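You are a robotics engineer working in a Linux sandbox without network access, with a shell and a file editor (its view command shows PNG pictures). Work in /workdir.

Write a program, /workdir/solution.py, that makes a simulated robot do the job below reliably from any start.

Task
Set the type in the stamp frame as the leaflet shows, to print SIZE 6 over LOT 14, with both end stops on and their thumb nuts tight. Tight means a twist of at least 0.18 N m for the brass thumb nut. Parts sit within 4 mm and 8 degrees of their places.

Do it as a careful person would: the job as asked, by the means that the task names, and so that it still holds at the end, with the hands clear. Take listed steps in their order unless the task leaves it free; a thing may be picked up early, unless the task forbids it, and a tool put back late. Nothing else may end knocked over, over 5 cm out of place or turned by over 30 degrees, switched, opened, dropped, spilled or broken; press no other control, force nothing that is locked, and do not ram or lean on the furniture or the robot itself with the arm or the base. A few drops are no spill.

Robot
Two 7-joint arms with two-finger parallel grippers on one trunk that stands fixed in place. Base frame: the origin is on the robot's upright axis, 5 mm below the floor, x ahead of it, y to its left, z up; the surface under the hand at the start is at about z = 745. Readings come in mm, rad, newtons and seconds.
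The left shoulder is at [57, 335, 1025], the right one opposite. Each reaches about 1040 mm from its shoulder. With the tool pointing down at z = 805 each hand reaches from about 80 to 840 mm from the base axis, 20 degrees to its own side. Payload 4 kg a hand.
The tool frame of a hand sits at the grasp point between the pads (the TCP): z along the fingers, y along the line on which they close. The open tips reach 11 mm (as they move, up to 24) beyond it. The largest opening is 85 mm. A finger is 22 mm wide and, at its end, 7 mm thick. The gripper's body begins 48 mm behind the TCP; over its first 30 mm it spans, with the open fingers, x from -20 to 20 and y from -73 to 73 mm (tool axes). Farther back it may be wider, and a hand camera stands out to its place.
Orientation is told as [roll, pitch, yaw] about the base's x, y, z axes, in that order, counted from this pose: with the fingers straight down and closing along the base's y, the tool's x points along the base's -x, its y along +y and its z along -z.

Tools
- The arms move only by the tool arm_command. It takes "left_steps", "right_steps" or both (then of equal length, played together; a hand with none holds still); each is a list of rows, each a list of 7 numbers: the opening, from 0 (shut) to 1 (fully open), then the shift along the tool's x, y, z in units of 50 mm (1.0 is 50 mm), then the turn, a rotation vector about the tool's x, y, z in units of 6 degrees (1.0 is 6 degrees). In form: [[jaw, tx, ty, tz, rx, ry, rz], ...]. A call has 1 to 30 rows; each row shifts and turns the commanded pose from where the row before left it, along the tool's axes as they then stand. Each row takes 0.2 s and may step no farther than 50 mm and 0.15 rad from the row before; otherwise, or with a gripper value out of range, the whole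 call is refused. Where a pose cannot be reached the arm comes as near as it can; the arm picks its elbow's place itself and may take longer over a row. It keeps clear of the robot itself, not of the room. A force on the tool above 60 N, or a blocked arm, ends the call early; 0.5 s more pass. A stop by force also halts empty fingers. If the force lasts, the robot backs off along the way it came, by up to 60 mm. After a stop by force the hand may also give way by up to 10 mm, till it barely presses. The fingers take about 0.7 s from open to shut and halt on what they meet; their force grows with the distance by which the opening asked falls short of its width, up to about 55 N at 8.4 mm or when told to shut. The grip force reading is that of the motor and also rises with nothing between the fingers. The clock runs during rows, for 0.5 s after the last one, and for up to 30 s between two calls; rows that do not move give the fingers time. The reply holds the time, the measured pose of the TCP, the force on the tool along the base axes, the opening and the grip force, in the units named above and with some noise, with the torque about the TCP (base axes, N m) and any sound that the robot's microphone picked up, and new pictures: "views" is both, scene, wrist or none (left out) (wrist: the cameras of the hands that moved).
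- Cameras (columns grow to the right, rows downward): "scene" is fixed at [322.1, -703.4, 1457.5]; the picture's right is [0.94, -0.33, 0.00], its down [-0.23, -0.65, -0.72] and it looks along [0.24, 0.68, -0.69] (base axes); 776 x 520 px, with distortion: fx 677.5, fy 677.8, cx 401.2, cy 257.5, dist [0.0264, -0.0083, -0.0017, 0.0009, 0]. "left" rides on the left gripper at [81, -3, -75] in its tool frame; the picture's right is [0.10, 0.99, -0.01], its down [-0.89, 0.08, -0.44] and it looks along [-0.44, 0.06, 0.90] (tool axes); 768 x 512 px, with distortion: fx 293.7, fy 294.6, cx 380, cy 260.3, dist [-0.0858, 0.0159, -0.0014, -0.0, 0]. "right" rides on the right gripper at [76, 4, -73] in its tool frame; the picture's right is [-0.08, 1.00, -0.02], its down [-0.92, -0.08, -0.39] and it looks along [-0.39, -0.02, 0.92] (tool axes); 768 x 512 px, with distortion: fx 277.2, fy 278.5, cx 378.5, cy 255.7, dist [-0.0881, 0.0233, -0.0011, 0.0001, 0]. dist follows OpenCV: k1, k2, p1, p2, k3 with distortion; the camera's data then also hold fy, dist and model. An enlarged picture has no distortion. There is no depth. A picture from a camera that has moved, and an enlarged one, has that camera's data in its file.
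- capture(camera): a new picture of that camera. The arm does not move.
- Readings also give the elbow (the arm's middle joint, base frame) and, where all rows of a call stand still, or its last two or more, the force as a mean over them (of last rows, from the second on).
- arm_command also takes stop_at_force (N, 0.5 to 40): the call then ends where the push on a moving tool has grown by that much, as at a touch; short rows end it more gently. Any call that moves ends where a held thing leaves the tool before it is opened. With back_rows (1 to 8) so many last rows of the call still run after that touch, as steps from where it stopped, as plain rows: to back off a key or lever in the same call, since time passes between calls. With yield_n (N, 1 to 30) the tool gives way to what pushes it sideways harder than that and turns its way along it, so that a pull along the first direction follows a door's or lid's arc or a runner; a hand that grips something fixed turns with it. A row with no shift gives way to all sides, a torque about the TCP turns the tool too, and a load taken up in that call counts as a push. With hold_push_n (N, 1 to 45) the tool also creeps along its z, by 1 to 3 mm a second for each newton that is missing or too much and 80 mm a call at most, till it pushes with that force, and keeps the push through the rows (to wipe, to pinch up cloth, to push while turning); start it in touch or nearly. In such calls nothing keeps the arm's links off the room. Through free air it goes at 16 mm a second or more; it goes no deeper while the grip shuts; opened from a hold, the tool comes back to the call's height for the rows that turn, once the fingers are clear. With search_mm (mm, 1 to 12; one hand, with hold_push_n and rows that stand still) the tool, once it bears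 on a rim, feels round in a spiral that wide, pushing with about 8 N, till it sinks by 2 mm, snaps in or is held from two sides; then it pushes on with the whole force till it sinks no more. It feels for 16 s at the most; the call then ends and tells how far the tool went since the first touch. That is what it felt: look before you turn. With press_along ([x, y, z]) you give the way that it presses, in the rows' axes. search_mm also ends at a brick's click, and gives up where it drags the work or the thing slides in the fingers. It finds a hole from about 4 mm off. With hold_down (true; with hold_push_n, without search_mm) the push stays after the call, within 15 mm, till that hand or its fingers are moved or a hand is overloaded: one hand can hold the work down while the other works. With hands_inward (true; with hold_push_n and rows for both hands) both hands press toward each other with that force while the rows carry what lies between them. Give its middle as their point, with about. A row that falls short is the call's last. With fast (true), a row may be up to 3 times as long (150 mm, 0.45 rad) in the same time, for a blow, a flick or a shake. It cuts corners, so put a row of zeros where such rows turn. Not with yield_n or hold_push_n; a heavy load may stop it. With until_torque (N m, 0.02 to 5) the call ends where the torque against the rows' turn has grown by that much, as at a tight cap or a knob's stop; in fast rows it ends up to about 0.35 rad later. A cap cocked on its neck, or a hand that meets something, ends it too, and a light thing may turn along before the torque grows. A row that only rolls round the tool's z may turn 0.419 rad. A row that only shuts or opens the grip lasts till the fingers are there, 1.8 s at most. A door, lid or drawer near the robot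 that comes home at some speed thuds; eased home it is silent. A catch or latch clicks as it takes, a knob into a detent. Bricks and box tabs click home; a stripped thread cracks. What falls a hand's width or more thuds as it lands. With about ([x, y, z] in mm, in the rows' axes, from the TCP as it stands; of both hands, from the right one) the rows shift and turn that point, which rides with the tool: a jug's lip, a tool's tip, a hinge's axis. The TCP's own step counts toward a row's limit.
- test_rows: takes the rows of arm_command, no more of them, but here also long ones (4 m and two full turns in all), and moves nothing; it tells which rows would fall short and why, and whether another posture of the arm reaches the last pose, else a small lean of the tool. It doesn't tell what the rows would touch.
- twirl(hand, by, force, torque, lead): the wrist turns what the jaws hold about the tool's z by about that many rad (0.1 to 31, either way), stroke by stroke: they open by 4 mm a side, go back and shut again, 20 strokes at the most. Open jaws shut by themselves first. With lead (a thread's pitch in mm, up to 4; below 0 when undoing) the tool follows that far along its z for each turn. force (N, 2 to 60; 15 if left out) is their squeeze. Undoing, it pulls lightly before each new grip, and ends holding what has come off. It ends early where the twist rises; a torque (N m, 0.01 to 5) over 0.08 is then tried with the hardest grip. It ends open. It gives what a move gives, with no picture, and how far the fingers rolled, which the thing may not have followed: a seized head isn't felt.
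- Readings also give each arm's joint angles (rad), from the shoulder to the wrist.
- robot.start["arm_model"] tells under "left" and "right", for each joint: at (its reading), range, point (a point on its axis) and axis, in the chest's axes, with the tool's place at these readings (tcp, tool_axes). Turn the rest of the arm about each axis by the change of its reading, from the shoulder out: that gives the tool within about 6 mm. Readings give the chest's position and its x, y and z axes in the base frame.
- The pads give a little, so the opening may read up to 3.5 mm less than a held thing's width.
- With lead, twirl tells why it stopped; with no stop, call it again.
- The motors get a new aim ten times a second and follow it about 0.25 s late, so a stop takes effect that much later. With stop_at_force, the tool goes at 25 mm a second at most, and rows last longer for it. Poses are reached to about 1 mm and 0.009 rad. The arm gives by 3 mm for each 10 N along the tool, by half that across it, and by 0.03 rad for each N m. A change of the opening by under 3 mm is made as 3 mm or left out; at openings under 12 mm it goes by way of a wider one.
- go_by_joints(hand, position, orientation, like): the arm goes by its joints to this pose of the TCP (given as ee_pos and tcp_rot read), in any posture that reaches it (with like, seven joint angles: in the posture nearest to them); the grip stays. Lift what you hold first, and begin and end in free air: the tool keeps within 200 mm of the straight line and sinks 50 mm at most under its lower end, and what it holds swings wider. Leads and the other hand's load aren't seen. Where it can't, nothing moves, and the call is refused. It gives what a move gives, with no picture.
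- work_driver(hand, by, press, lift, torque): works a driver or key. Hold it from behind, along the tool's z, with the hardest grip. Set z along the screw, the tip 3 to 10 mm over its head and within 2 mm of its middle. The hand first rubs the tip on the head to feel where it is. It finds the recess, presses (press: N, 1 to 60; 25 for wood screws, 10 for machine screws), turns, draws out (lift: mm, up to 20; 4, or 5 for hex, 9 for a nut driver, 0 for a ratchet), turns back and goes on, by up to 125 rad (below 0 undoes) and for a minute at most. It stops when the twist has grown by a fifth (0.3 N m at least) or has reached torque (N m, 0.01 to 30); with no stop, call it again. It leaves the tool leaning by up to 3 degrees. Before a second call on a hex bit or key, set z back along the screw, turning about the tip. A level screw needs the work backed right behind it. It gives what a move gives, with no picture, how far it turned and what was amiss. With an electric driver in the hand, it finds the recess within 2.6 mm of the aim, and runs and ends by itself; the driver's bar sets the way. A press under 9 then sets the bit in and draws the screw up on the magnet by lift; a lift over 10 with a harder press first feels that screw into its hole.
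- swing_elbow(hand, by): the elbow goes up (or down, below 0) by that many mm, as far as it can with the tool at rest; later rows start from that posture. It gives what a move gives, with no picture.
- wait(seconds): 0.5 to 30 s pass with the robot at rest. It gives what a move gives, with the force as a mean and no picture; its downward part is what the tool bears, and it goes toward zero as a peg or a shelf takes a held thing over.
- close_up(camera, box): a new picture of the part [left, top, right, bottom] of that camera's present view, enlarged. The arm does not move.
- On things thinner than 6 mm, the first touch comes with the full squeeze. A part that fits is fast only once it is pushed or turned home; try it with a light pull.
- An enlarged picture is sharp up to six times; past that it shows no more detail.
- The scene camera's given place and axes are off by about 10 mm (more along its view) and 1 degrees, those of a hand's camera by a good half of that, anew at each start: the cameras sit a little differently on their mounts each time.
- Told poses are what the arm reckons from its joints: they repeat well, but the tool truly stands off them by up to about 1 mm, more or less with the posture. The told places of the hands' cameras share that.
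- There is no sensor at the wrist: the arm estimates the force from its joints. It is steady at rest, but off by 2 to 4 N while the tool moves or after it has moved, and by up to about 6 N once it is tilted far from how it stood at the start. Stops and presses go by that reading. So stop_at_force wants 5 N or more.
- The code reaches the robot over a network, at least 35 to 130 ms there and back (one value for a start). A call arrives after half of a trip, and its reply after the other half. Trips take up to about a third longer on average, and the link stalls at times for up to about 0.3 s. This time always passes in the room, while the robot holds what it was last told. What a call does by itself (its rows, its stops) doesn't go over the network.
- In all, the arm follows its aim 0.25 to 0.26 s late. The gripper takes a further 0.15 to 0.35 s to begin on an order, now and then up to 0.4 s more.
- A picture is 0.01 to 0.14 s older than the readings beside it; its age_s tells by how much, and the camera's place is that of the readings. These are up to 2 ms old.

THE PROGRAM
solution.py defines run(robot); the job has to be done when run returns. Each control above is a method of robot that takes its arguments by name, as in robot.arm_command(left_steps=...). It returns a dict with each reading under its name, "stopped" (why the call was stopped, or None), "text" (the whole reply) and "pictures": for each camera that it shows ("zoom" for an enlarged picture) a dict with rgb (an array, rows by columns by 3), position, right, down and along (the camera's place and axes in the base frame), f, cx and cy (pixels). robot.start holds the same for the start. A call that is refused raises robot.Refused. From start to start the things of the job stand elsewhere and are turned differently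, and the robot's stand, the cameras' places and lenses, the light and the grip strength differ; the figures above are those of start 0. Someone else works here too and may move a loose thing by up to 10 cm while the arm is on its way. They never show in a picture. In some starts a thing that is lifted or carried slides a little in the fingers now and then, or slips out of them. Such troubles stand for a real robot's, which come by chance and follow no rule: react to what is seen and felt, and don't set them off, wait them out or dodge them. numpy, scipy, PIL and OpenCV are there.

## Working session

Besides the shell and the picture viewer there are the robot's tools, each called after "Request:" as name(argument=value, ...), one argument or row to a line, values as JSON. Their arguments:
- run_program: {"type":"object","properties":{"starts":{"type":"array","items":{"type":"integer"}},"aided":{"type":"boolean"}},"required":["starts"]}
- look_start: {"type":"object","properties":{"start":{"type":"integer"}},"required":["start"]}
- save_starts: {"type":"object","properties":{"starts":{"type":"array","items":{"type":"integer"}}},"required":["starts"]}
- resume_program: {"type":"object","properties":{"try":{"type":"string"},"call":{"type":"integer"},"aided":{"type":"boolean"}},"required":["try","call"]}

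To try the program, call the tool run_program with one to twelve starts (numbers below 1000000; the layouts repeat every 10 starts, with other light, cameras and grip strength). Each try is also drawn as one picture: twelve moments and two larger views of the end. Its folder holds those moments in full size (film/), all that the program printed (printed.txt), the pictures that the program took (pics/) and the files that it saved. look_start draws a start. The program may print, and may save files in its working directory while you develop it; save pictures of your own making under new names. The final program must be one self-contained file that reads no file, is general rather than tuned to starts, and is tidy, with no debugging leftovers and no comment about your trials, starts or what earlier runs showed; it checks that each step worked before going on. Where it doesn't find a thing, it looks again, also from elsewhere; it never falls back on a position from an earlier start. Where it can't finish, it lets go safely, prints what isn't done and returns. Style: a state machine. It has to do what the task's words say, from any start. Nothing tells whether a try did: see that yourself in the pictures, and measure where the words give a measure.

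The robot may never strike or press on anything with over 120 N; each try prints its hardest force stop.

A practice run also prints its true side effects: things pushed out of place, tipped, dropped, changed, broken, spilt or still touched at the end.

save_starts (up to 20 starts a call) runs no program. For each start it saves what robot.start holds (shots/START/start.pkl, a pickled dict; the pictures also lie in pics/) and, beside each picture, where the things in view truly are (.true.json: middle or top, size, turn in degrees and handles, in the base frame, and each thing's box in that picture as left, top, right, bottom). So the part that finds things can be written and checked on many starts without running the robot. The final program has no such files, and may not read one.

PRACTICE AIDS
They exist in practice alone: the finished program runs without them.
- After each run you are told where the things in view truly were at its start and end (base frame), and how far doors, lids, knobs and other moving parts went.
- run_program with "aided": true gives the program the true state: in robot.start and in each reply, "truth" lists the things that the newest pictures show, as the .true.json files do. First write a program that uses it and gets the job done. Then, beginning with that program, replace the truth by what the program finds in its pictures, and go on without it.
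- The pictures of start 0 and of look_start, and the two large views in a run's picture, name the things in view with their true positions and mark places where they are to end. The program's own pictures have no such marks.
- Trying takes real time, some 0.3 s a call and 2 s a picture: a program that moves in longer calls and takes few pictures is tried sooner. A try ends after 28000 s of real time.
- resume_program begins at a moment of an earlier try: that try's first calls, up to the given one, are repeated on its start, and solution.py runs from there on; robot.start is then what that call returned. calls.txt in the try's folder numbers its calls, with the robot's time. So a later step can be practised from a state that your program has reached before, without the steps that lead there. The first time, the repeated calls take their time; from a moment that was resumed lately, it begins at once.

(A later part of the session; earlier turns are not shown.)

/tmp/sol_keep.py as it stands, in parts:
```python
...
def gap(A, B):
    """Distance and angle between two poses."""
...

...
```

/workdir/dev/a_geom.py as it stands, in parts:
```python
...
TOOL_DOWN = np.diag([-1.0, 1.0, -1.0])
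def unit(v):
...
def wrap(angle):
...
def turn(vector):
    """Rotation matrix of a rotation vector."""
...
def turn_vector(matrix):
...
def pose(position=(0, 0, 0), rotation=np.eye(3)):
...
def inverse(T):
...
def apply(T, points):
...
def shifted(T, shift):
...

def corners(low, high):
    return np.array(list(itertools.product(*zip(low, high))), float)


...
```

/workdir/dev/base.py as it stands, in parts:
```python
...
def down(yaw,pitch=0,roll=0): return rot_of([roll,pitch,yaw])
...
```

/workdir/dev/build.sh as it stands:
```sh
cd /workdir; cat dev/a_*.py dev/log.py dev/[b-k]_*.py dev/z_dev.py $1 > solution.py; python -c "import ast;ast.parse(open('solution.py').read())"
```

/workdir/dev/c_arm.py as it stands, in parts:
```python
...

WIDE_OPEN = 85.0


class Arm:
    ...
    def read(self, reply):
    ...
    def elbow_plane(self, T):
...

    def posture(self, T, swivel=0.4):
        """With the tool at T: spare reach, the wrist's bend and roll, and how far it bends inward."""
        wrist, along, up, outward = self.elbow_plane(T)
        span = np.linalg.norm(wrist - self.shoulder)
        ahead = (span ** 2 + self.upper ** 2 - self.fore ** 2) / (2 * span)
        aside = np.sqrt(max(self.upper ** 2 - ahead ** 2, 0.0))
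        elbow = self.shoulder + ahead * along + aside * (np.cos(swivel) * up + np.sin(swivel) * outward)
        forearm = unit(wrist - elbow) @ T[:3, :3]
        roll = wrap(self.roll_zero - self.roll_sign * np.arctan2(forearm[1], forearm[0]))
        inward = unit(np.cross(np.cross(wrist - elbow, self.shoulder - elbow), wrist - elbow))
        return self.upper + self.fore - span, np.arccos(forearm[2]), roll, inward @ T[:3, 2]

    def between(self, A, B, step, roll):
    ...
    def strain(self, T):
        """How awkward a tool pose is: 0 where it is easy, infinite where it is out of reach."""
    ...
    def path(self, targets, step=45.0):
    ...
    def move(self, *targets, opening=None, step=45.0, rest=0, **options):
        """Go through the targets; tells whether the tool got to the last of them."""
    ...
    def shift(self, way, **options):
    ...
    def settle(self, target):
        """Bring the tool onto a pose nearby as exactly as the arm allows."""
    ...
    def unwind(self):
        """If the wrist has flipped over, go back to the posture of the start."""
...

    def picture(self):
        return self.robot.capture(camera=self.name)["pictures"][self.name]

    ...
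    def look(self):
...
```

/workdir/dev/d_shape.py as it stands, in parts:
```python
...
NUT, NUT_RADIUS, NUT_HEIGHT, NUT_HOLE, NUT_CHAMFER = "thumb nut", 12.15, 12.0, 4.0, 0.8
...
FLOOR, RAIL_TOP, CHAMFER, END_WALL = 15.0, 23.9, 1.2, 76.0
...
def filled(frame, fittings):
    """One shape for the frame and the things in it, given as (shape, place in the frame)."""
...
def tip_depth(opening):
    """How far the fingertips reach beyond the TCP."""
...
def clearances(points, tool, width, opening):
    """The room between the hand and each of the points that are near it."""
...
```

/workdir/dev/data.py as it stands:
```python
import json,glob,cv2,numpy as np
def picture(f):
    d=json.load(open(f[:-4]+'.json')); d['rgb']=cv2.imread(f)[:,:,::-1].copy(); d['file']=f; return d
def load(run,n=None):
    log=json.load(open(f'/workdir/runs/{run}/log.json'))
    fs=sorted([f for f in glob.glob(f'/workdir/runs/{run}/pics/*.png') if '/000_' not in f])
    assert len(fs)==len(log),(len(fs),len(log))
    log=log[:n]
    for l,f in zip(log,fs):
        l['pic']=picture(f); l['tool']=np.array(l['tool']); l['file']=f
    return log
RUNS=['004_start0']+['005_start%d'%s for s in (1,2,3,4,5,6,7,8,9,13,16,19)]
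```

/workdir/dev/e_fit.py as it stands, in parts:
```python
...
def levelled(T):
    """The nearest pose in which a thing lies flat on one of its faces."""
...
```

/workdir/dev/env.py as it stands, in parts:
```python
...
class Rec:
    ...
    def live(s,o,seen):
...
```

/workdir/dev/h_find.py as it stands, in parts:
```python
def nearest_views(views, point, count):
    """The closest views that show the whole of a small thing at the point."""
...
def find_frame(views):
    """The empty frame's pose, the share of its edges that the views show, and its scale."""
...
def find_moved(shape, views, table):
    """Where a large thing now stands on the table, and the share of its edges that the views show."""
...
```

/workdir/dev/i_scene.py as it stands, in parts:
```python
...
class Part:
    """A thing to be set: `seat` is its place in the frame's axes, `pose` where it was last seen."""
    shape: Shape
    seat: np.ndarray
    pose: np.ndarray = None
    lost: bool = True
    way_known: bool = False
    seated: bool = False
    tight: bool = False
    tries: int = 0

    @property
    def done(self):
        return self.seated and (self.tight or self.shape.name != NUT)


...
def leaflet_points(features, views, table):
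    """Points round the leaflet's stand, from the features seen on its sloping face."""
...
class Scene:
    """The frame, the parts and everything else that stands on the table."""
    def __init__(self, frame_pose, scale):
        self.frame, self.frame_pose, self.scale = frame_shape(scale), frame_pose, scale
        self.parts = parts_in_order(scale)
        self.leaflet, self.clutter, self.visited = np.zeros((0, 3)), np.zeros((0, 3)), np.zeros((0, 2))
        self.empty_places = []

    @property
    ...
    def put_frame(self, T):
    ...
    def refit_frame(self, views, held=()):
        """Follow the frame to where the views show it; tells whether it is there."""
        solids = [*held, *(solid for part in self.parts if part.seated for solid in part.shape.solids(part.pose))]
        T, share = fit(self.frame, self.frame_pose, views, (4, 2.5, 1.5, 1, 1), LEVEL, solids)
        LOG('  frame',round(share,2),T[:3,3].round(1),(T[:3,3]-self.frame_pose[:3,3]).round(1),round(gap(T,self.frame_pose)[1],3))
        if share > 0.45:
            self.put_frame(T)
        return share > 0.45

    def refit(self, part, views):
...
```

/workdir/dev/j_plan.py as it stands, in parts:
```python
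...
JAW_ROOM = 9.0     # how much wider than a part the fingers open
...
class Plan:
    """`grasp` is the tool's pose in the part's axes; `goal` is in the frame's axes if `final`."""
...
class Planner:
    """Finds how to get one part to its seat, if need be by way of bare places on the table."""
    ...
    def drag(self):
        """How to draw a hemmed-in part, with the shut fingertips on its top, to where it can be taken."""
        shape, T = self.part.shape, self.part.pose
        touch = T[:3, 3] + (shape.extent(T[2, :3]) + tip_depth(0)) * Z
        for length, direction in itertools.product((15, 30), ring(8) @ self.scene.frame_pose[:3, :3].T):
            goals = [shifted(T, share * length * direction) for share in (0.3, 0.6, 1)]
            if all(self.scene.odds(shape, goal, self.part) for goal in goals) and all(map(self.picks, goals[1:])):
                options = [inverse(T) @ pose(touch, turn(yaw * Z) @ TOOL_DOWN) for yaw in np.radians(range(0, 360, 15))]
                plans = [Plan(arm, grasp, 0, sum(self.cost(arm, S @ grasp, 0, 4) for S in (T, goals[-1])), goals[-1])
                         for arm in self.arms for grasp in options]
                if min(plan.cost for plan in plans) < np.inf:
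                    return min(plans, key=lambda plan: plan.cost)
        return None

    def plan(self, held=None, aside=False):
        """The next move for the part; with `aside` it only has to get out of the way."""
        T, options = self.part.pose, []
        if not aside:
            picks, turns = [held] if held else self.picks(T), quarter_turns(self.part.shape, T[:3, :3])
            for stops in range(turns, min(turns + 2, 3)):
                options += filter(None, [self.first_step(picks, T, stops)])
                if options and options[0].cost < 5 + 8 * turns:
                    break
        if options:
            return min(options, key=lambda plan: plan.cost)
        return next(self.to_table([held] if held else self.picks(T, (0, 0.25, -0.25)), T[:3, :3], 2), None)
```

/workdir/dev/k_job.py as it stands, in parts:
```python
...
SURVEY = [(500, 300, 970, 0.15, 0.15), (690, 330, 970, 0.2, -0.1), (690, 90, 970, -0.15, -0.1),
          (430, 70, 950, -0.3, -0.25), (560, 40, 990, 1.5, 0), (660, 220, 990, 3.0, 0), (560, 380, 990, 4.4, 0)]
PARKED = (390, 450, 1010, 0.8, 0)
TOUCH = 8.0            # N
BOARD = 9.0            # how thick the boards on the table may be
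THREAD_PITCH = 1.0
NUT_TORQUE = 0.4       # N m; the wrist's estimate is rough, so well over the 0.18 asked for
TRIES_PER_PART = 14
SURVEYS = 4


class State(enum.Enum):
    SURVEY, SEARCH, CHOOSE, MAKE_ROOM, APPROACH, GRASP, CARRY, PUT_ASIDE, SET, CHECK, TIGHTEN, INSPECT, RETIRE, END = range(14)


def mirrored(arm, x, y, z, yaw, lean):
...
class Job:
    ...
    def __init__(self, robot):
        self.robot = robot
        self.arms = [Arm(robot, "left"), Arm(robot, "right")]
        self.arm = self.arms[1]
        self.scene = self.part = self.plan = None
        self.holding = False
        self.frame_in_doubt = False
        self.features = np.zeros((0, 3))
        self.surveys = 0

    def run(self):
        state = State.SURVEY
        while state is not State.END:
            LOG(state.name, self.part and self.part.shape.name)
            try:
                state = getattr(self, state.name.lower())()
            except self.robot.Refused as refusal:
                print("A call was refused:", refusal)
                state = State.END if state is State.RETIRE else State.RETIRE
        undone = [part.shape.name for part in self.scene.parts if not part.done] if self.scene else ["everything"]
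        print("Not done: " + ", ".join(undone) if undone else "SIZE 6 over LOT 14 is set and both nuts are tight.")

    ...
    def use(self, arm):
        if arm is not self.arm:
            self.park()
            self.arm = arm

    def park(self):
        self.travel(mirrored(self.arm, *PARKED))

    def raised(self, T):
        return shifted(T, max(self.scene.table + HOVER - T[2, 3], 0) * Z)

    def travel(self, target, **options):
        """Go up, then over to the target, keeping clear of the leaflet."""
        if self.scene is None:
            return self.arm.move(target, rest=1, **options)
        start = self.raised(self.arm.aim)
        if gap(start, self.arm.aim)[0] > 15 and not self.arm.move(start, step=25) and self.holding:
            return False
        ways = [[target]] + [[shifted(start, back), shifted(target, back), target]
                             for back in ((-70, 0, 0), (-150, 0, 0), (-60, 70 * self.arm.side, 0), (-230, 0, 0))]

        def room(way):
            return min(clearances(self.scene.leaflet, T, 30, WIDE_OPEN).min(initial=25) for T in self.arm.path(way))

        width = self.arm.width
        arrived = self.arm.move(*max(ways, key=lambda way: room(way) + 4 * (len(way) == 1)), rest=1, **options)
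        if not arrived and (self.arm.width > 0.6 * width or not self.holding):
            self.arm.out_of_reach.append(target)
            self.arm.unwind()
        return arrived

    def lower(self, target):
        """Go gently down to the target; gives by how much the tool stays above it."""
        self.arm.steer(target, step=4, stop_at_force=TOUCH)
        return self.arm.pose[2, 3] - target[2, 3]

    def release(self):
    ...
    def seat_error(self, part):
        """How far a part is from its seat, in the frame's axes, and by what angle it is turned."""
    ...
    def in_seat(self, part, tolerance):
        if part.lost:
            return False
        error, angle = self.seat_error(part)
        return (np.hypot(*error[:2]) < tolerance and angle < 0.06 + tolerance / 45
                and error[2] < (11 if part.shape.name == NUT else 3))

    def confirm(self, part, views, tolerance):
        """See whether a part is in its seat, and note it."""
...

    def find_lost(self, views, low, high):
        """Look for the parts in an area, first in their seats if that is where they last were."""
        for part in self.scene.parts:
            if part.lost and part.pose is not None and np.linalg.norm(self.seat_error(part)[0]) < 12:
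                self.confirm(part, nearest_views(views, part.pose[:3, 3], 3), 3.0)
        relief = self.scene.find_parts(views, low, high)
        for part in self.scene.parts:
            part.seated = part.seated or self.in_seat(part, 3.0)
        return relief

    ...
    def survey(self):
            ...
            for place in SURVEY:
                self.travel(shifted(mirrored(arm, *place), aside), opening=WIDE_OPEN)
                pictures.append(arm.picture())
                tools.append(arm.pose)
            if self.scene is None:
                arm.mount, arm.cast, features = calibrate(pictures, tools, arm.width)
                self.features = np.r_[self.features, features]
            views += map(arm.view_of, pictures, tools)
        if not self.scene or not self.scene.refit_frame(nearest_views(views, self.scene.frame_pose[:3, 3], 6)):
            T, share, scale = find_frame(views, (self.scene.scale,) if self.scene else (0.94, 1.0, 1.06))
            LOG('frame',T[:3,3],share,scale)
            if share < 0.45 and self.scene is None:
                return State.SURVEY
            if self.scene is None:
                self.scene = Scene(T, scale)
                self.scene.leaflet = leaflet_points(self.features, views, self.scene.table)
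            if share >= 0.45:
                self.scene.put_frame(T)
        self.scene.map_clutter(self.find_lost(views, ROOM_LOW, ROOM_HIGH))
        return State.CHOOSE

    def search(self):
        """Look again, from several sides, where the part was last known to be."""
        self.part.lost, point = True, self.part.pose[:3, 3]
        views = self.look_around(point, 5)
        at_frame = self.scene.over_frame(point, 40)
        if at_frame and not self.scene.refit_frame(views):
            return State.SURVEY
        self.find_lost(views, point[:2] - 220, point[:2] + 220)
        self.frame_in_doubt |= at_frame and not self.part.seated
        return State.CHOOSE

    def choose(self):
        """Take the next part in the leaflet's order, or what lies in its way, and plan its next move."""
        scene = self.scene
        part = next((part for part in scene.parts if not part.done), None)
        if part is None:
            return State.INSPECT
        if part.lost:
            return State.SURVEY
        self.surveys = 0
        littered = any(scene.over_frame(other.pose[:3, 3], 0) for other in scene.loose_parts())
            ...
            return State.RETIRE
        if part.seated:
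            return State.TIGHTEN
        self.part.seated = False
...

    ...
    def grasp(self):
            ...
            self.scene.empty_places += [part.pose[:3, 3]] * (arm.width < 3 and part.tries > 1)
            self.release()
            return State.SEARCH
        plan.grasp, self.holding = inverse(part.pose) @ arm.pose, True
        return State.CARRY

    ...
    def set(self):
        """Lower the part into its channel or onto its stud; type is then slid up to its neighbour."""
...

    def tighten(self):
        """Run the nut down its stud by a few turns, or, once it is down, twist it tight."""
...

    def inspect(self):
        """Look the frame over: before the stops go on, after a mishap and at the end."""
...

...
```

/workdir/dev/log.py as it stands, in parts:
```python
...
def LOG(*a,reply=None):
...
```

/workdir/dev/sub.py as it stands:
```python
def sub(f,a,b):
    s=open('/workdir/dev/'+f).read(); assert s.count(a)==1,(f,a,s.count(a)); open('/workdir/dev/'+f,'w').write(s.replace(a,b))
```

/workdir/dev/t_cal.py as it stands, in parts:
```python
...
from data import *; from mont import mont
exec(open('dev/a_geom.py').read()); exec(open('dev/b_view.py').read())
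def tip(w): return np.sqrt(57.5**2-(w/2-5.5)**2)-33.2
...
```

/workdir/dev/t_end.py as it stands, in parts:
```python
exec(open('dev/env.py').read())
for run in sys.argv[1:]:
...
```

```bash
cd /workdir && python - <<'E'
exec(open('/workdir/dev/sub.py').read())
sub('a_geom.py','''def corners(low, high):''','''def downward(step):
    """Rotations of a tool that points straight down, so many degrees apart."""
    return [turn(yaw * Z) @ TOOL_DOWN for yaw in np.radians(range(0, 360, step))]


def corners(low, high):''')
sub('c_arm.py','''    def posture(self, T, swivel=0.4):
        """With the tool at T: spare reach, the wrist's bend and roll, and how far it bends inward."""
        wrist, along, up, outward = self.elbow_plane(T)
        span = np.linalg.norm(wrist - self.shoulder)
        ahead = (span ** 2 + self.upper ** 2 - self.fore ** 2) / (2 * span)
        aside = np.sqrt(max(self.upper ** 2 - ahead ** 2, 0.0))
        elbow = self.shoulder + ahead * along + aside * (np.cos(swivel) * up + np.sin(swivel) * outward)
        forearm = unit(wrist - elbow) @ T[:3, :3]
        roll = wrap(self.roll_zero - self.roll_sign * np.arctan2(forearm[1], forearm[0]))
        inward = unit(np.cross(np.cross(wrist - elbow, self.shoulder - elbow), wrist - elbow))
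        return self.upper + self.fore - span, np.arccos(forearm[2]), roll, inward @ T[:3, 2]
''','''    def elbow_and_wrist(self, T, swivel=USUAL_SWIVEL):
        wrist, along, up, outward = self.elbow_plane(T)
        span = np.linalg.norm(wrist - self.shoulder)
        ahead = (span ** 2 + self.upper ** 2 - self.fore ** 2) / (2 * span)
        aside = np.sqrt(max(self.upper ** 2 - ahead ** 2, 0.0))
        return self.shoulder + ahead * along + aside * (np.cos(swivel) * up + np.sin(swivel) * outward), wrist

    def posture(self, T, swivel=USUAL_SWIVEL):
        """With the tool at T: spare reach, the wrist's bend and roll, and how far it bends inward."""
        elbow, wrist = self.elbow_and_wrist(T, swivel)
        spare = self.upper + self.fore - np.linalg.norm(wrist - self.shoulder)
        forearm = unit(wrist - elbow) @ T[:3, :3]
        roll = wrap(self.roll_zero - self.roll_sign * np.arctan2(forearm[1], forearm[0]))
        inward = unit(np.cross(np.cross(wrist - elbow, self.shoulder - elbow), wrist - elbow))
        return spare, np.arccos(forearm[2]), roll, inward @ T[:3, 2]

    def body(self, T):
        """With the tool at T: the middles of balls of about 100 mm that cover arm, hand and camera."""
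        bends = [self.shoulder, *self.elbow_and_wrist(T), apply(T, -50 * Z)]
        return np.r_[np.linspace(bends[:-1], bends[1:], 8).reshape(-1, 3), apply(T, [(70, 0, -96), (45, 0, -157)])]
''')
sub('c_arm.py','''WIDE_OPEN = 85.0
''','''WIDE_OPEN = 85.0
USUAL_SWIVEL = 0.4  # how far the elbow leans outward
''')
sub('j_plan.py','''                options = [inverse(T) @ pose(touch, turn(yaw * Z) @ TOOL_DOWN) for yaw in np.radians(range(0, 360, 15))]
''','''                options = [inverse(T) @ pose(touch, rotation) for rotation in downward(15)]
''')
sub('j_plan.py','''    def plan(self, held=None, aside=False):''','''    def presses(self):
        """Tool poses with the shut fingertips on the frame's end wall, leaning away from the studs."""
        frame = self.scene.frame_pose
        for y, heading, lean, rotation in itertools.product(
                (0, 53, -53), np.linspace(-1.6, 1.6, 9), (0.4, 0.55, 0.7), downward(30)):
            away = frame[:3, :3] @ turn(heading * Z)
            leaning = away @ turn(lean * Y)
            touch = apply(frame, np.multiply((END_WALL + 5, y, RAIL_TOP), self.scene.scale))
            yield pose(touch + leaning @ (-7, 0, tip_depth(0)), leaning @ rotation)

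    def two_handed(self):
        """Plans for the hand that turns the nut and, if it has room, for the one that holds the frame down."""
        T, width, options = self.part.pose, 2 * self.part.shape.half[0] + 1, []
        tools = [pose(T[:3, 3] + (tip_depth(width) + 0.3) * Z, rotation) for rotation in downward(15)]
        for arm, helper in itertools.permutations(self.arms):
            costs = [arm.strain(tool) + 0.1 * abs(arm.posture(tool)[2] - arm.joints[6]) for tool in tools]
            turning = Plan(arm, inverse(T) @ tools[np.argmin(costs)], width, min(costs))
            swept = KDTree(np.concatenate([arm.body(shifted(tool, rise * Z)) for tool in tools for rise in (0, 45)]))
            options.append((turning.cost + 100, turning, None))
            for tool in self.presses():
                room = swept.query(helper.body(tool))[0].min() - 100
                if room > 20:
                    cost = (self.cost(helper, shifted(tool, 5 * Z), 0, 4.0) + 150 / room + tool[2, 2]
                            + self.chance.uniform(0, max(self.part.tries - 4, 0)))
                    options.append((turning.cost + cost, turning, Plan(helper, inverse(T) @ tool, 0, cost)))
        return min(options, key=lambda option: option[0])[1:]

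    def plan(self, held=None, aside=False):''')
E
cat > /tmp/t.py <<'E'
exec(open('dev/env.py').read())
for s in range(30,40):
  R=Rec('020_start%d'%s if s!=36 else '015_start6')
  done=set()
  for c in R.calls:
    if c[0]!='confirm': continue
    c2=(c[0],c[1],[c[2][0],c[2][1],[c[2][2][0]]],c[3])
    job,me,args=R.live(c2[2],{}); p=args[0]; i=job.scene.parts.index(p)
    if p.shape.name!=NUT or i in done or not p.seated: continue
    done.add(i); t=time.time()
    for a in job.arms: a.out_of_reach=[]
    p.tries=2
    P=Planner(job.scene,job.arms,p); a,b=P.two_handed()
    F=job.scene.frame_pose; H=p.pose@b.grasp; L=inverse(F)@H
    tools=[pose((p.pose@a.grasp)[:3,3],r) for r in downward(15)]
    room=KDTree(np.concatenate([a.arm.body(t) for t in tools])).query(b.arm.body(H))[0].min()-100
    print(s,i,round(np.degrees(turn_vector(F[:3,:3])[2])),a.arm.name,job.arm.name,round(a.cost,2),round(b.cost,2),'room',round(room),L[:3,3].round(),'z',L[:3,2],H[:3,2],'x',H[:3,0],np.round(b.arm.posture(H),1),round(P.cost(b.arm,shifted(H,5*Z),0,4),1),round(time.time()-t,1))
E
python /tmp/t.py
```

```text
30 14 -88 left right 0.0 3.37 room 46 [93.  0. 47.] z [-0.64 -0.   -0.76] [-0.03  0.64 -0.76] x [ 1.    0.04 -0.  ] [221.7   0.6   0.4   0.5] 0.9 0.6
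30 15 -88 left left 0.01 3.39 room 46 [93.  0. 47.] z [-0.64 -0.   -0.76] [-0.03  0.64 -0.76] x [ 1.    0.04 -0.  ] [222.9   0.6   0.4   0.5] 0.9 0.6
31 14 -90 left left 0.01 3.21 room 49 [96. -0. 48.] z [-0.64 -0.   -0.76] [-0.    0.64 -0.76] x [ 1.  0. -0.] [249.    0.6   0.4   0.5] 0.9 0.7
31 15 -90 left right 0.04 3.21 room 49 [96.  0. 48.] z [-0.64 -0.   -0.76] [-0.    0.64 -0.76] x [ 1.  0. -0.] [249.4   0.6   0.5   0.5] 0.9 0.7
32 14 -157 right right 0.0 3.89 room 48 [96.  4. 49.] z [-0.59 -0.25 -0.76] [ 0.45  0.46 -0.76] x [-0.72  0.7   0.  ] [217.9   1.3   2.1   0.4] 1.5 0.7
32 15 -157 right left 0.04 3.92 room 41 [94. -0. 50.] z [-0.52  0.   -0.85] [ 0.48  0.21 -0.85] x [-0.39  0.92  0.  ] [295.7   1.    2.2   0.2] 1.1 0.6
33 14 -83 left left 0.0 3.84 room 39 [90.  0. 47.] z [-0.64 -0.   -0.76] [-0.08  0.64 -0.76] x [ 0.99  0.13 -0.  ] [149.3   0.8   0.2   0.6] 0.8 0.5
33 15 -83 left left 0.01 3.83 room 40 [90.  0. 47.] z [-0.64 -0.   -0.76] [-0.08  0.64 -0.76] x [ 0.99  0.13 -0.  ] [149.9   0.8   0.2   0.6] 0.8 0.5
34 14 -93 left right 0.04 4.18 room 37 [93.  3. 50.] z [-0.48 -0.2  -0.85] [-0.18  0.49 -0.85] x [ 0.96 -0.1  -0.26] [215.    0.7  -0.3   0.6] 1.0 0.6
34 15 -93 left left 0.0 3.75 room 52 [96.  4. 49.] z [-0.59 -0.25 -0.76] [-0.22  0.61 -0.76] x [ 0.94  0.34 -0.  ] [210.3   0.8   0.5   0.6] 1.6 0.6
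35 14 -30 left right 0.0 5.11 room 35 [86. -4. 45.] z [-0.59  0.25 -0.76] [-0.39  0.52 -0.76] x [-0.46 -0.83 -0.32] [70.3  1.3 -2.1  0.9] 1.6 0.5
35 15 -30 left left 0.0 5.75 room 30 [86. -4. 45.] z [-0.59  0.25 -0.76] [-0.38  0.52 -0.76] x [0.47 0.82 0.32] [71.   1.3  1.   0.9] 1.6 0.4
37 14 -86 left left 0.01 4.34 room 35 [86.  0. 45.] z [-0.64 -0.   -0.76] [-0.04  0.64 -0.76] x [ 0.05 -0.76 -0.64] [214.    0.6  -1.2   0.5] 0.8 0.5
38 14 -73 left left 0.0 3.63 room 42 [91.  0. 47.] z [-0.64 -0.   -0.76] [-0.19  0.62 -0.76] x [ 0.22 -0.73 -0.64] [104.3   1.   -1.3   0.8] 0.8 0.5
38 15 -71 left left 0.01 3.6 room 42 [91. -0. 47.] z [-0.64  0.   -0.76] [-0.21  0.61 -0.76] x [ 0.25 -0.72 -0.64] [95.   1.  -1.3  0.8] 0.8 0.5
39 14 -178 left left 0.0 5.52 room 30 [87. -3. 48.] z [-0.48  0.2  -0.85] [ 0.49 -0.18 -0.85] x [-0.09  0.96 -0.26] [251.5   1.1  -0.3   0.3] 1.4 0.6
39 15 -178 right left 0.01 4.38 room 38 [88.  7. 47.] z [-0.45 -0.46 -0.76] [ 0.43  0.48 -0.76] x [-0.75  0.67  0.  ] [253.3   1.3   1.9   0.5] 1.2 0.6
```

```bash
cd /workdir && python - <<'E'
exec(open('/workdir/dev/sub.py').read())
sub('j_plan.py','''                room = swept.query(helper.body(tool))[0].min() - 100
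                if room > 20:
                    cost = (self.cost(helper, shifted(tool, 5 * Z), 0, 4.0) + 150 / room + tool[2, 2]
''','''                rooms = swept.query(helper.body(tool))[0] - 100
                if rooms.min() > 20:
                    cost = (self.cost(helper, shifted(tool, 5 * Z), 0, 4.0) + np.sum((70 / (rooms + 20)) ** 2)
''')
sub('i_scene.py','''        if share > 0.45:
            self.put_frame(T)
        return share > 0.45
''','''        self.frame_lost = share < 0.45
        if not self.frame_lost:
            self.put_frame(T)
        return not self.frame_lost

    def find_frame_again(self, views):
        """Find the frame where it was or, failing that, anywhere in the views; tells whether it is there."""
        fittings = [(part.shape, part.seat[:3, 3]) for part in self.parts if part.seated]
        self.refit_frame(nearest_views(views, self.frame_pose[:3, 3], 6))
        for shape in (filled(self.frame, fittings), self.frame):
            if self.frame_lost:
                T, share = find_moved(shape, views, self.table)
                LOG('frame moved',T[:3,3],share)
                self.frame_lost = share < 0.42
                if not self.frame_lost:
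                    self.put_frame(T)
        return not self.frame_lost
''')
sub('i_scene.py','''        self.empty_places = []
''','''        self.empty_places, self.frame_lost = [], False
''')
s=open('dev/k_job.py').read()
i=s.index('    def tighten(self):'); j=s.index('    def inspect(self):')
s=s[:i]+'''    def steady(self):
        """Come over the nut, and hold the frame down with the other hand so that it can't turn along."""
        self.plan, press = Planner(self.scene, self.arms, self.part).two_handed()
        self.use(self.plan.arm)
        nut, frame = self.part.pose, self.scene.frame_pose
        if not self.travel(self.raised(nut @ self.plan.grasp), opening=self.plan.width + JAW_ROOM + 3):
            return State.CHOOSE
        if not self.see_nut():
            return State.LET_GO
        if press is None:
            return State.TIGHTEN
        self.helper = helper = press.arm
        tool = self.scene.frame_pose @ inverse(frame) @ nut @ press.grasp
        if not self.travel(shifted(tool, 50 * Z - 60 * tool[:3, 2]), helper, opening=0.0):
            return State.LET_GO
        helper.move(shifted(tool, 12 * Z), step=15, rest=1)
        helper.settle(shifted(tool, 12 * Z))
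        helper.shift(-18 * Z, step=3, stop_at_force=TOUCH)
        if gap(helper.pose, tool)[0] < 5:
            helper.move(helper.aim, rest=7, hold_push_n=HOLD_DOWN, hold_down=True, press_along=(-tool[2, :3]).tolist())
        LOG('  press',((helper.pose-tool)[:3,3]@self.scene.frame_pose[:3,:3]).round(1))
        return State.TIGHTEN if gap(helper.pose, tool)[0] < 5 and self.see_nut() else State.LET_GO

    def tighten(self):
        """Run the nut down its stud by a few turns, or, once it is down, twist it tight."""
        part, arm = self.part, self.arm
        tool = pose(part.pose[:3, 3] + (tip_depth(self.plan.width) + 0.3) * Z, levelled(arm.pose)[:3, :3])
        part.tries += 1
        arm.move(shifted(tool, 14 * Z), step=20)
        if self.lower(tool) > 2.5:
            arm.move(self.raised(arm.aim), step=25)
            return State.LET_GO
        arm.settle(tool)
        turns_left = self.seat_error(part)[0][2] / THREAD_PITCH + 1.5
        firm = all(arm.twirl(angle, THREAD_PITCH, NUT_TORQUE) for angle in (np.clip(2 * np.pi * turns_left, 1, 31), 1))
        arm.move(self.raised(arm.aim), self.raised(tool), step=25, rest=1)
        seen = self.see_nut()
        part.tight = seen and firm and self.seat_error(part)[0][2] < 2.0
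        return State.TIGHTEN if seen and not part.tight and part.tries < TRIES_PER_PART else State.LET_GO

    def let_go(self):
        """Take the other hand off the frame."""
        self.withdraw_helper()
        return State.SEARCH if self.part.lost else State.CHOOSE

'''+s[j:]
open('dev/k_job.py','w').write(s)
sub('c_arm.py','''    def picture(self):''','''    def twirl(self, angle, pitch, torque):
        """Screw on what is between the fingers; tells whether the torque was reached."""
        reply = self.read(self.robot.twirl(hand=self.name, by=float(angle), lead=pitch, torque=torque))
        LOG('  twirl',(self.pose[:3,3]-self.aim[:3,3]).round(1),reply['left_ft_force'],reply['right_ft_force'],reply=reply)
        self.aim, self.opening = self.pose, self.width
        return "torque" in (reply["stopped"] or "")

    def picture(self):''')
sub('k_job.py','''    SURVEY, SEARCH, CHOOSE, MAKE_ROOM, APPROACH, GRASP, CARRY, PUT_ASIDE, SET, CHECK, TIGHTEN, INSPECT, RETIRE, END = range(14)
''','''    SURVEY = enum.auto()
    SEARCH = enum.auto()
    CHOOSE = enum.auto()
    MAKE_ROOM = enum.auto()
    APPROACH = enum.auto()
    GRASP = enum.auto()
    CARRY = enum.auto()
    PUT_ASIDE = enum.auto()
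    SET = enum.auto()
    CHECK = enum.auto()
    STEADY = enum.auto()
    TIGHTEN = enum.auto()
    LET_GO = enum.auto()
    INSPECT = enum.auto()
    RETIRE = enum.auto()
    END = enum.auto()
''')
sub('k_job.py','''TOUCH = 8.0            # N
''','''TOUCH = 8.0            # N
HOLD_DOWN = 18.0       # N
''')
sub('k_job.py','self.scene = self.part = self.plan = None','self.scene = self.part = self.plan = self.helper = None')
sub('k_job.py','''        if arm is not self.arm:
            self.park()
            self.arm = arm

    def park(self):
        self.travel(mirrored(self.arm, *PARKED))
''','''        if arm is not self.arm:
            self.park(self.arm)
            self.arm = arm

    def park(self, arm):
        self.travel(mirrored(arm, *PARKED), arm)

    def withdraw_helper(self):
        if self.helper:
            self.helper.shift(15 * Z, step=8)
            self.helper.shift(35 * Z - 60 * self.helper.pose[:3, 2], step=25)
            self.park(self.helper)
            self.helper = None
''')
s=open('dev/k_job.py').read()
i=s.index('    def travel(self'); j=s.index('    def lower(self')
s=s[:i]+'''    def travel(self, target, arm=None, **options):
        """Go up, then over to the target, keeping clear of the leaflet."""
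        arm = arm or self.arm
        if self.scene is None:
            return arm.move(target, rest=1, **options)
        start = self.raised(arm.aim)
        if gap(start, arm.aim)[0] > 15 and not arm.move(start, step=25) and self.holding:
            return False
        ways = [[target]] + [[shifted(start, back), shifted(target, back), target]
                             for back in ((-70, 0, 0), (-150, 0, 0), (-60, 70 * arm.side, 0), (-230, 0, 0))]

        def room(way):
            return min(clearances(self.scene.leaflet, T, 30, WIDE_OPEN).min(initial=25) for T in arm.path(way))

        width = arm.width
        arrived = arm.move(*max(ways, key=lambda way: room(way) + 4 * (len(way) == 1)), rest=1, **options)
        if not arrived and (arm.width > 0.6 * width or not self.holding):
            arm.out_of_reach.append(target)
            arm.unwind()
        return arrived

'''+s[j:]
open('dev/k_job.py','w').write(s)
sub('k_job.py','''    def find_lost(self''','''    def see_nut(self):
        """See where the frame is and how high the nut sits on its stud; tells whether both are there."""
        view = self.arm.look()
        return self.scene.refit_frame([view]) and self.confirm(self.part, [view], 3.0)

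    def find_lost(self''')
sub('k_job.py','''        if not self.scene or not self.scene.refit_frame(nearest_views(views, self.scene.frame_pose[:3, 3], 6)):
            T, share, scale = find_frame(views, (self.scene.scale,) if self.scene else (0.94, 1.0, 1.06))
            LOG('frame',T[:3,3],share,scale)
            if share < 0.45 and self.scene is None:
                return State.SURVEY
            if self.scene is None:
                self.scene = Scene(T, scale)
                self.scene.leaflet = leaflet_points(self.features, views, self.scene.table)
            if share >= 0.45:
                self.scene.put_frame(T)
''','''        if self.scene is None:
            T, share, scale = find_frame(views)
            LOG('frame',T[:3,3],share,scale)
            if share < 0.45:
                return State.SURVEY
            self.scene = Scene(T, scale)
            self.scene.leaflet = leaflet_points(self.features, views, self.scene.table)
        elif not self.scene.find_frame_again(views):
            return State.SURVEY
''')
sub('k_job.py','''        if at_frame and not self.scene.refit_frame(views):''','''        if at_frame and not self.scene.find_frame_again(views):''')
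sub('k_job.py','''        if part.lost:
            return State.SURVEY
''','''        if part.lost or scene.frame_lost:
            return State.SURVEY
''')
sub('k_job.py','''        if part.seated:
            return State.TIGHTEN''','''        if part.seated:
            return State.STEADY''')
sub('k_job.py','''        scene.refit_frame(views)
        for part in scene.parts:''','''        if not scene.find_frame_again(views):
            self.frame_in_doubt = True
            return State.SURVEY
        for part in scene.parts:''')
sub('k_job.py','''            self.release()
        self.park()
''','''            self.release()
        self.withdraw_helper()
        self.park(self.arm)
''')
E
grep -n "tries" dev/k_job.py; python /tmp/t.py | cut -c1-150; grep -B6 -A8 -m1 "twirl" runs/020_start30/log.txt | cut -c1-220
```

```text
263:        self.part.tries += 1
264:        if self.part.tries > TRIES_PER_PART:
317:            self.scene.empty_places += [part.pose[:3, 3]] * (arm.width < 3 and part.tries > 1)
336:        self.part.tries += 1
339:        if plan is None or self.part.tries > TRIES_PER_PART:
387:            return self.replan(aside=part.tries % 3 == 0)
399:        self.confirm(self.part, [view], 1.8 if self.part.tries < 5 else 3.0)
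430:        part.tries += 1
441:        return State.TIGHTEN if seen and not part.tight and part.tries < TRIES_PER_PART else State.LET_GO
30 14 -88 left right 0.0 6.39 room 46 [93.  0. 47.] z [-0.64 -0.   -0.76] [-0.03  0.64 -0.76] x [ 0.03 -0.76 -0.64] [221.7   0.6  -1.2   0.5] 1.5 0.6
30 15 -88 left left 0.01 6.23 room 46 [93.  0. 47.] z [-0.64 -0.   -0.76] [-0.03  0.64 -0.76] x [ 1.    0.04 -0.  ] [222.9   0.6   0.4   0.5] 0.9 0.6
31 14 -90 left left 0.01 5.61 room 49 [96. -0. 48.] z [-0.64 -0.   -0.76] [-0.    0.64 -0.76] x [ 0.   -0.76 -0.64] [249.    0.6  -1.1   0.5] 1.1 0.7
31 15 -90 left right 0.04 5.67 room 49 [96.  0. 48.] z [-0.64 -0.   -0.76] [-0.    0.64 -0.76] x [ 0.   -0.76 -0.64] [249.4   0.6  -1.1   0.5] 1.1 0.7
32 14 -157 left right 0.03 8.28 room 48 [94. -7. 49.] z [-0.45  0.46 -0.76] [ 0.59 -0.25 -0.76] x [-0.39 -0.92 -0.  ] [256.3   1.2   2.2   0.2] 2.1 0.
32 15 -157 left left 0.01 9.66 room 40 [94. -7. 49.] z [-0.45  0.46 -0.76] [ 0.59 -0.25 -0.76] x [-0.39 -0.92 -0.  ] [256.5   1.2   2.2   0.2] 2.1 0.7
33 14 -83 left left 0.0 6.47 room 39 [90.  0. 47.] z [-0.64 -0.   -0.76] [-0.08  0.64 -0.76] x [ 0.1  -0.76 -0.64] [149.3   0.8  -1.3   0.6] 0.9 0.5
33 15 -83 left left 0.01 6.51 room 40 [90.  0. 47.] z [-0.64 -0.   -0.76] [-0.08  0.64 -0.76] x [ 0.1  -0.76 -0.64] [149.9   0.8  -1.3   0.6] 0.9 0.5
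34 14 -93 left right 0.04 7.03 room 52 [97. -0. 49.] z [-0.64  0.   -0.76] [ 0.03  0.64 -0.76] x [ 1.   -0.05 -0.  ] [293.5   0.4   0.6   0.2] 2.1 0.7
34 15 -93 left left 0.0 6.58 room 52 [96.  4. 49.] z [-0.59 -0.25 -0.76] [-0.22  0.61 -0.76] x [ 0.94  0.34 -0.  ] [210.3   0.8   0.5   0.6] 1.6 0.7
35 14 -30 left right 0.0 8.66 room 35 [86. -4. 45.] z [-0.59  0.25 -0.76] [-0.39  0.52 -0.76] x [-0.46 -0.83 -0.32] [70.3  1.3 -2.1  0.9] 1.6 0.5
35 15 -30 left left 0.0 10.75 room 30 [86. -4. 45.] z [-0.59  0.25 -0.76] [-0.38  0.52 -0.76] x [ 0.8  0.6 -0. ] [71.   1.3  0.5  0.9] 1.9 0.5
37 14 -86 left left 0.01 7.12 room 35 [86.  0. 45.] z [-0.64 -0.   -0.76] [-0.04  0.64 -0.76] x [ 0.05 -0.76 -0.64] [214.    0.6  -1.2   0.5] 0.8 0.5
38 14 -73 left left 0.0 6.1 room 42 [91.  0. 47.] z [-0.64 -0.   -0.76] [-0.19  0.62 -0.76] x [ 0.22 -0.73 -0.64] [104.3   1.   -1.3   0.8] 0.8 0.5
38 15 -71 left left 0.01 6.18 room 42 [91. -0. 47.] z [-0.64  0.   -0.76] [-0.21  0.61 -0.76] x [ 0.25 -0.72 -0.64] [95.   1.  -1.3  0.8] 0.8 0.5
39 14 -178 right left 0.01 10.55 room 37 [90.  4. 47.] z [-0.59 -0.25 -0.76] [ 0.58  0.27 -0.76] x [-0.43  0.91  0.  ] [335.    1.1   1.9   0.2] 2.7 0
39 15 -178 left left 0.0 10.7 room 38 [90. -4. 47.] z [-0.59  0.25 -0.76] [ 0.6  -0.23 -0.76] x [-0.35 -0.94 -0.  ] [251.3   1.2   2.1   0.3] 3.0 0.6
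 515 #138   confirm thumb nut 0.83 0.9 [-0.   0.   6.3] 0.0
 516 #138   mv r 1 [586.8  74.8 831.6] err [ 0.6 -0.8 -1.1] 0.008 F [-1.2 -0.3  0.9] w 37.4 q [-0.086, 1.264, 1.216]  {'t': 476.0}
 516 #138   mv r 4 [586.2  75.5 818.8] err [ 1.5 -0.6 -0.6] 0.004 F [-0.2 -0.9  1.7] w 37.4 q [-0.084, 1.253, 1.222] {'stop_at_force': 8.0} {'t': 477.4}
 517 #138   mv r 1 [585.3  75.3 818.2] err [ 0.5 -0.2  0.7] 0.003 F [-0.2 -0.3  1.8] w 37.4 q [-0.084, 1.229, 1.222]  {'t': 478.1}
 517 #138   mv r 1 [586.3  75.  816.9] err [ 1.1 -0.5 -0.8] 0.008 F [-0.8 -0.7  1.9] w 37.4 q [-0.086, 1.248, 1.213]  {'t': 478.9}
 518 #138   mv r 1 [585.7  75.2 818.4] err [ 1.3 -0.7 -0.4] 0.006 F [-1.2 -0.3  1. ] w 37.4 q [-0.084, 1.23, 1.223]  {'t': 479.6}
 582 #138   twirl [ 0.1 -0.4 -1.3] [ 0.   0.2 -0.7] {'t': 544.9, 'fingers rolled': 16.755, 'strokes': 6}
 583 #138   mv r 3 [586.9  74.4 850.2] err [ 1.1 -0.4  0.3] 0.0 F [-0.3 -0.2  0.8] w 37.1 q [-0.463, 1.368, -2.801]  {'t': 546.0}
 584 #139   frame 0.86 [557.9  12.1 744.8] [ 0.1 -0.1 -0.4] 0.002
 584 #139   confirm thumb nut 0.82 0.9 [-0.  -0.   4.2] 0.0
 584 #139 CHOOSE thumb nut
 584 #139 TIGHTEN thumb nut
 585 #139   mv r 7 [586.8  74.7 849.8] err [ 0.8 -0.5  0.2] 0.005 F [ 0.2 -0.3  0.8] w 37.1 q [-0.337, 1.337, -2.066]  {'t': 548.1}
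 586 #140   frame 0.92 [557.8  11.3 745.7] [-0.1 -0.8  0.9] 0.003
 586 #140   confirm thumb nut 0.89 0.92 [-0.   0.   4.2] 0.0
```

```bash
cd /workdir && python - <<'E'
exec(open('/workdir/dev/sub.py').read())
sub('k_job.py','''        part.tries += 1
        arm.move(shifted(tool, 14 * Z)''','''        part.twirls += 1
        arm.move(shifted(tool, 14 * Z)''')
sub('k_job.py','not part.tight and part.tries < TRIES_PER_PART','not part.tight and part.twirls < TWIRLS_PER_NUT')
sub('k_job.py','''        if self.part.tries > TRIES_PER_PART:
            return State.RETIRE''','''        if self.part.tries > TRIES_PER_PART or self.part.twirls >= TWIRLS_PER_NUT:
            return State.RETIRE''')
sub('k_job.py','''SURVEYS = 4
''','''TWIRLS_PER_NUT = 12
SURVEYS = 4
MOST_STEPS = 700
''')
sub('i_scene.py','''    tries: int = 0
''','''    tries: int = 0
    twirls: int = 0
''')
sub('k_job.py','''            self.frame_in_doubt = True
            return State.SURVEY''','''            return State.SURVEY''')
sub('k_job.py','''        state = State.SURVEY
        while state is not State.END:
''','''        state, steps = State.SURVEY, itertools.count()
        while state is not State.END:
            if next(steps) == MOST_STEPS:
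                state = State.RETIRE
''')
E
sh dev/build.sh
```

```text
(no output)
```

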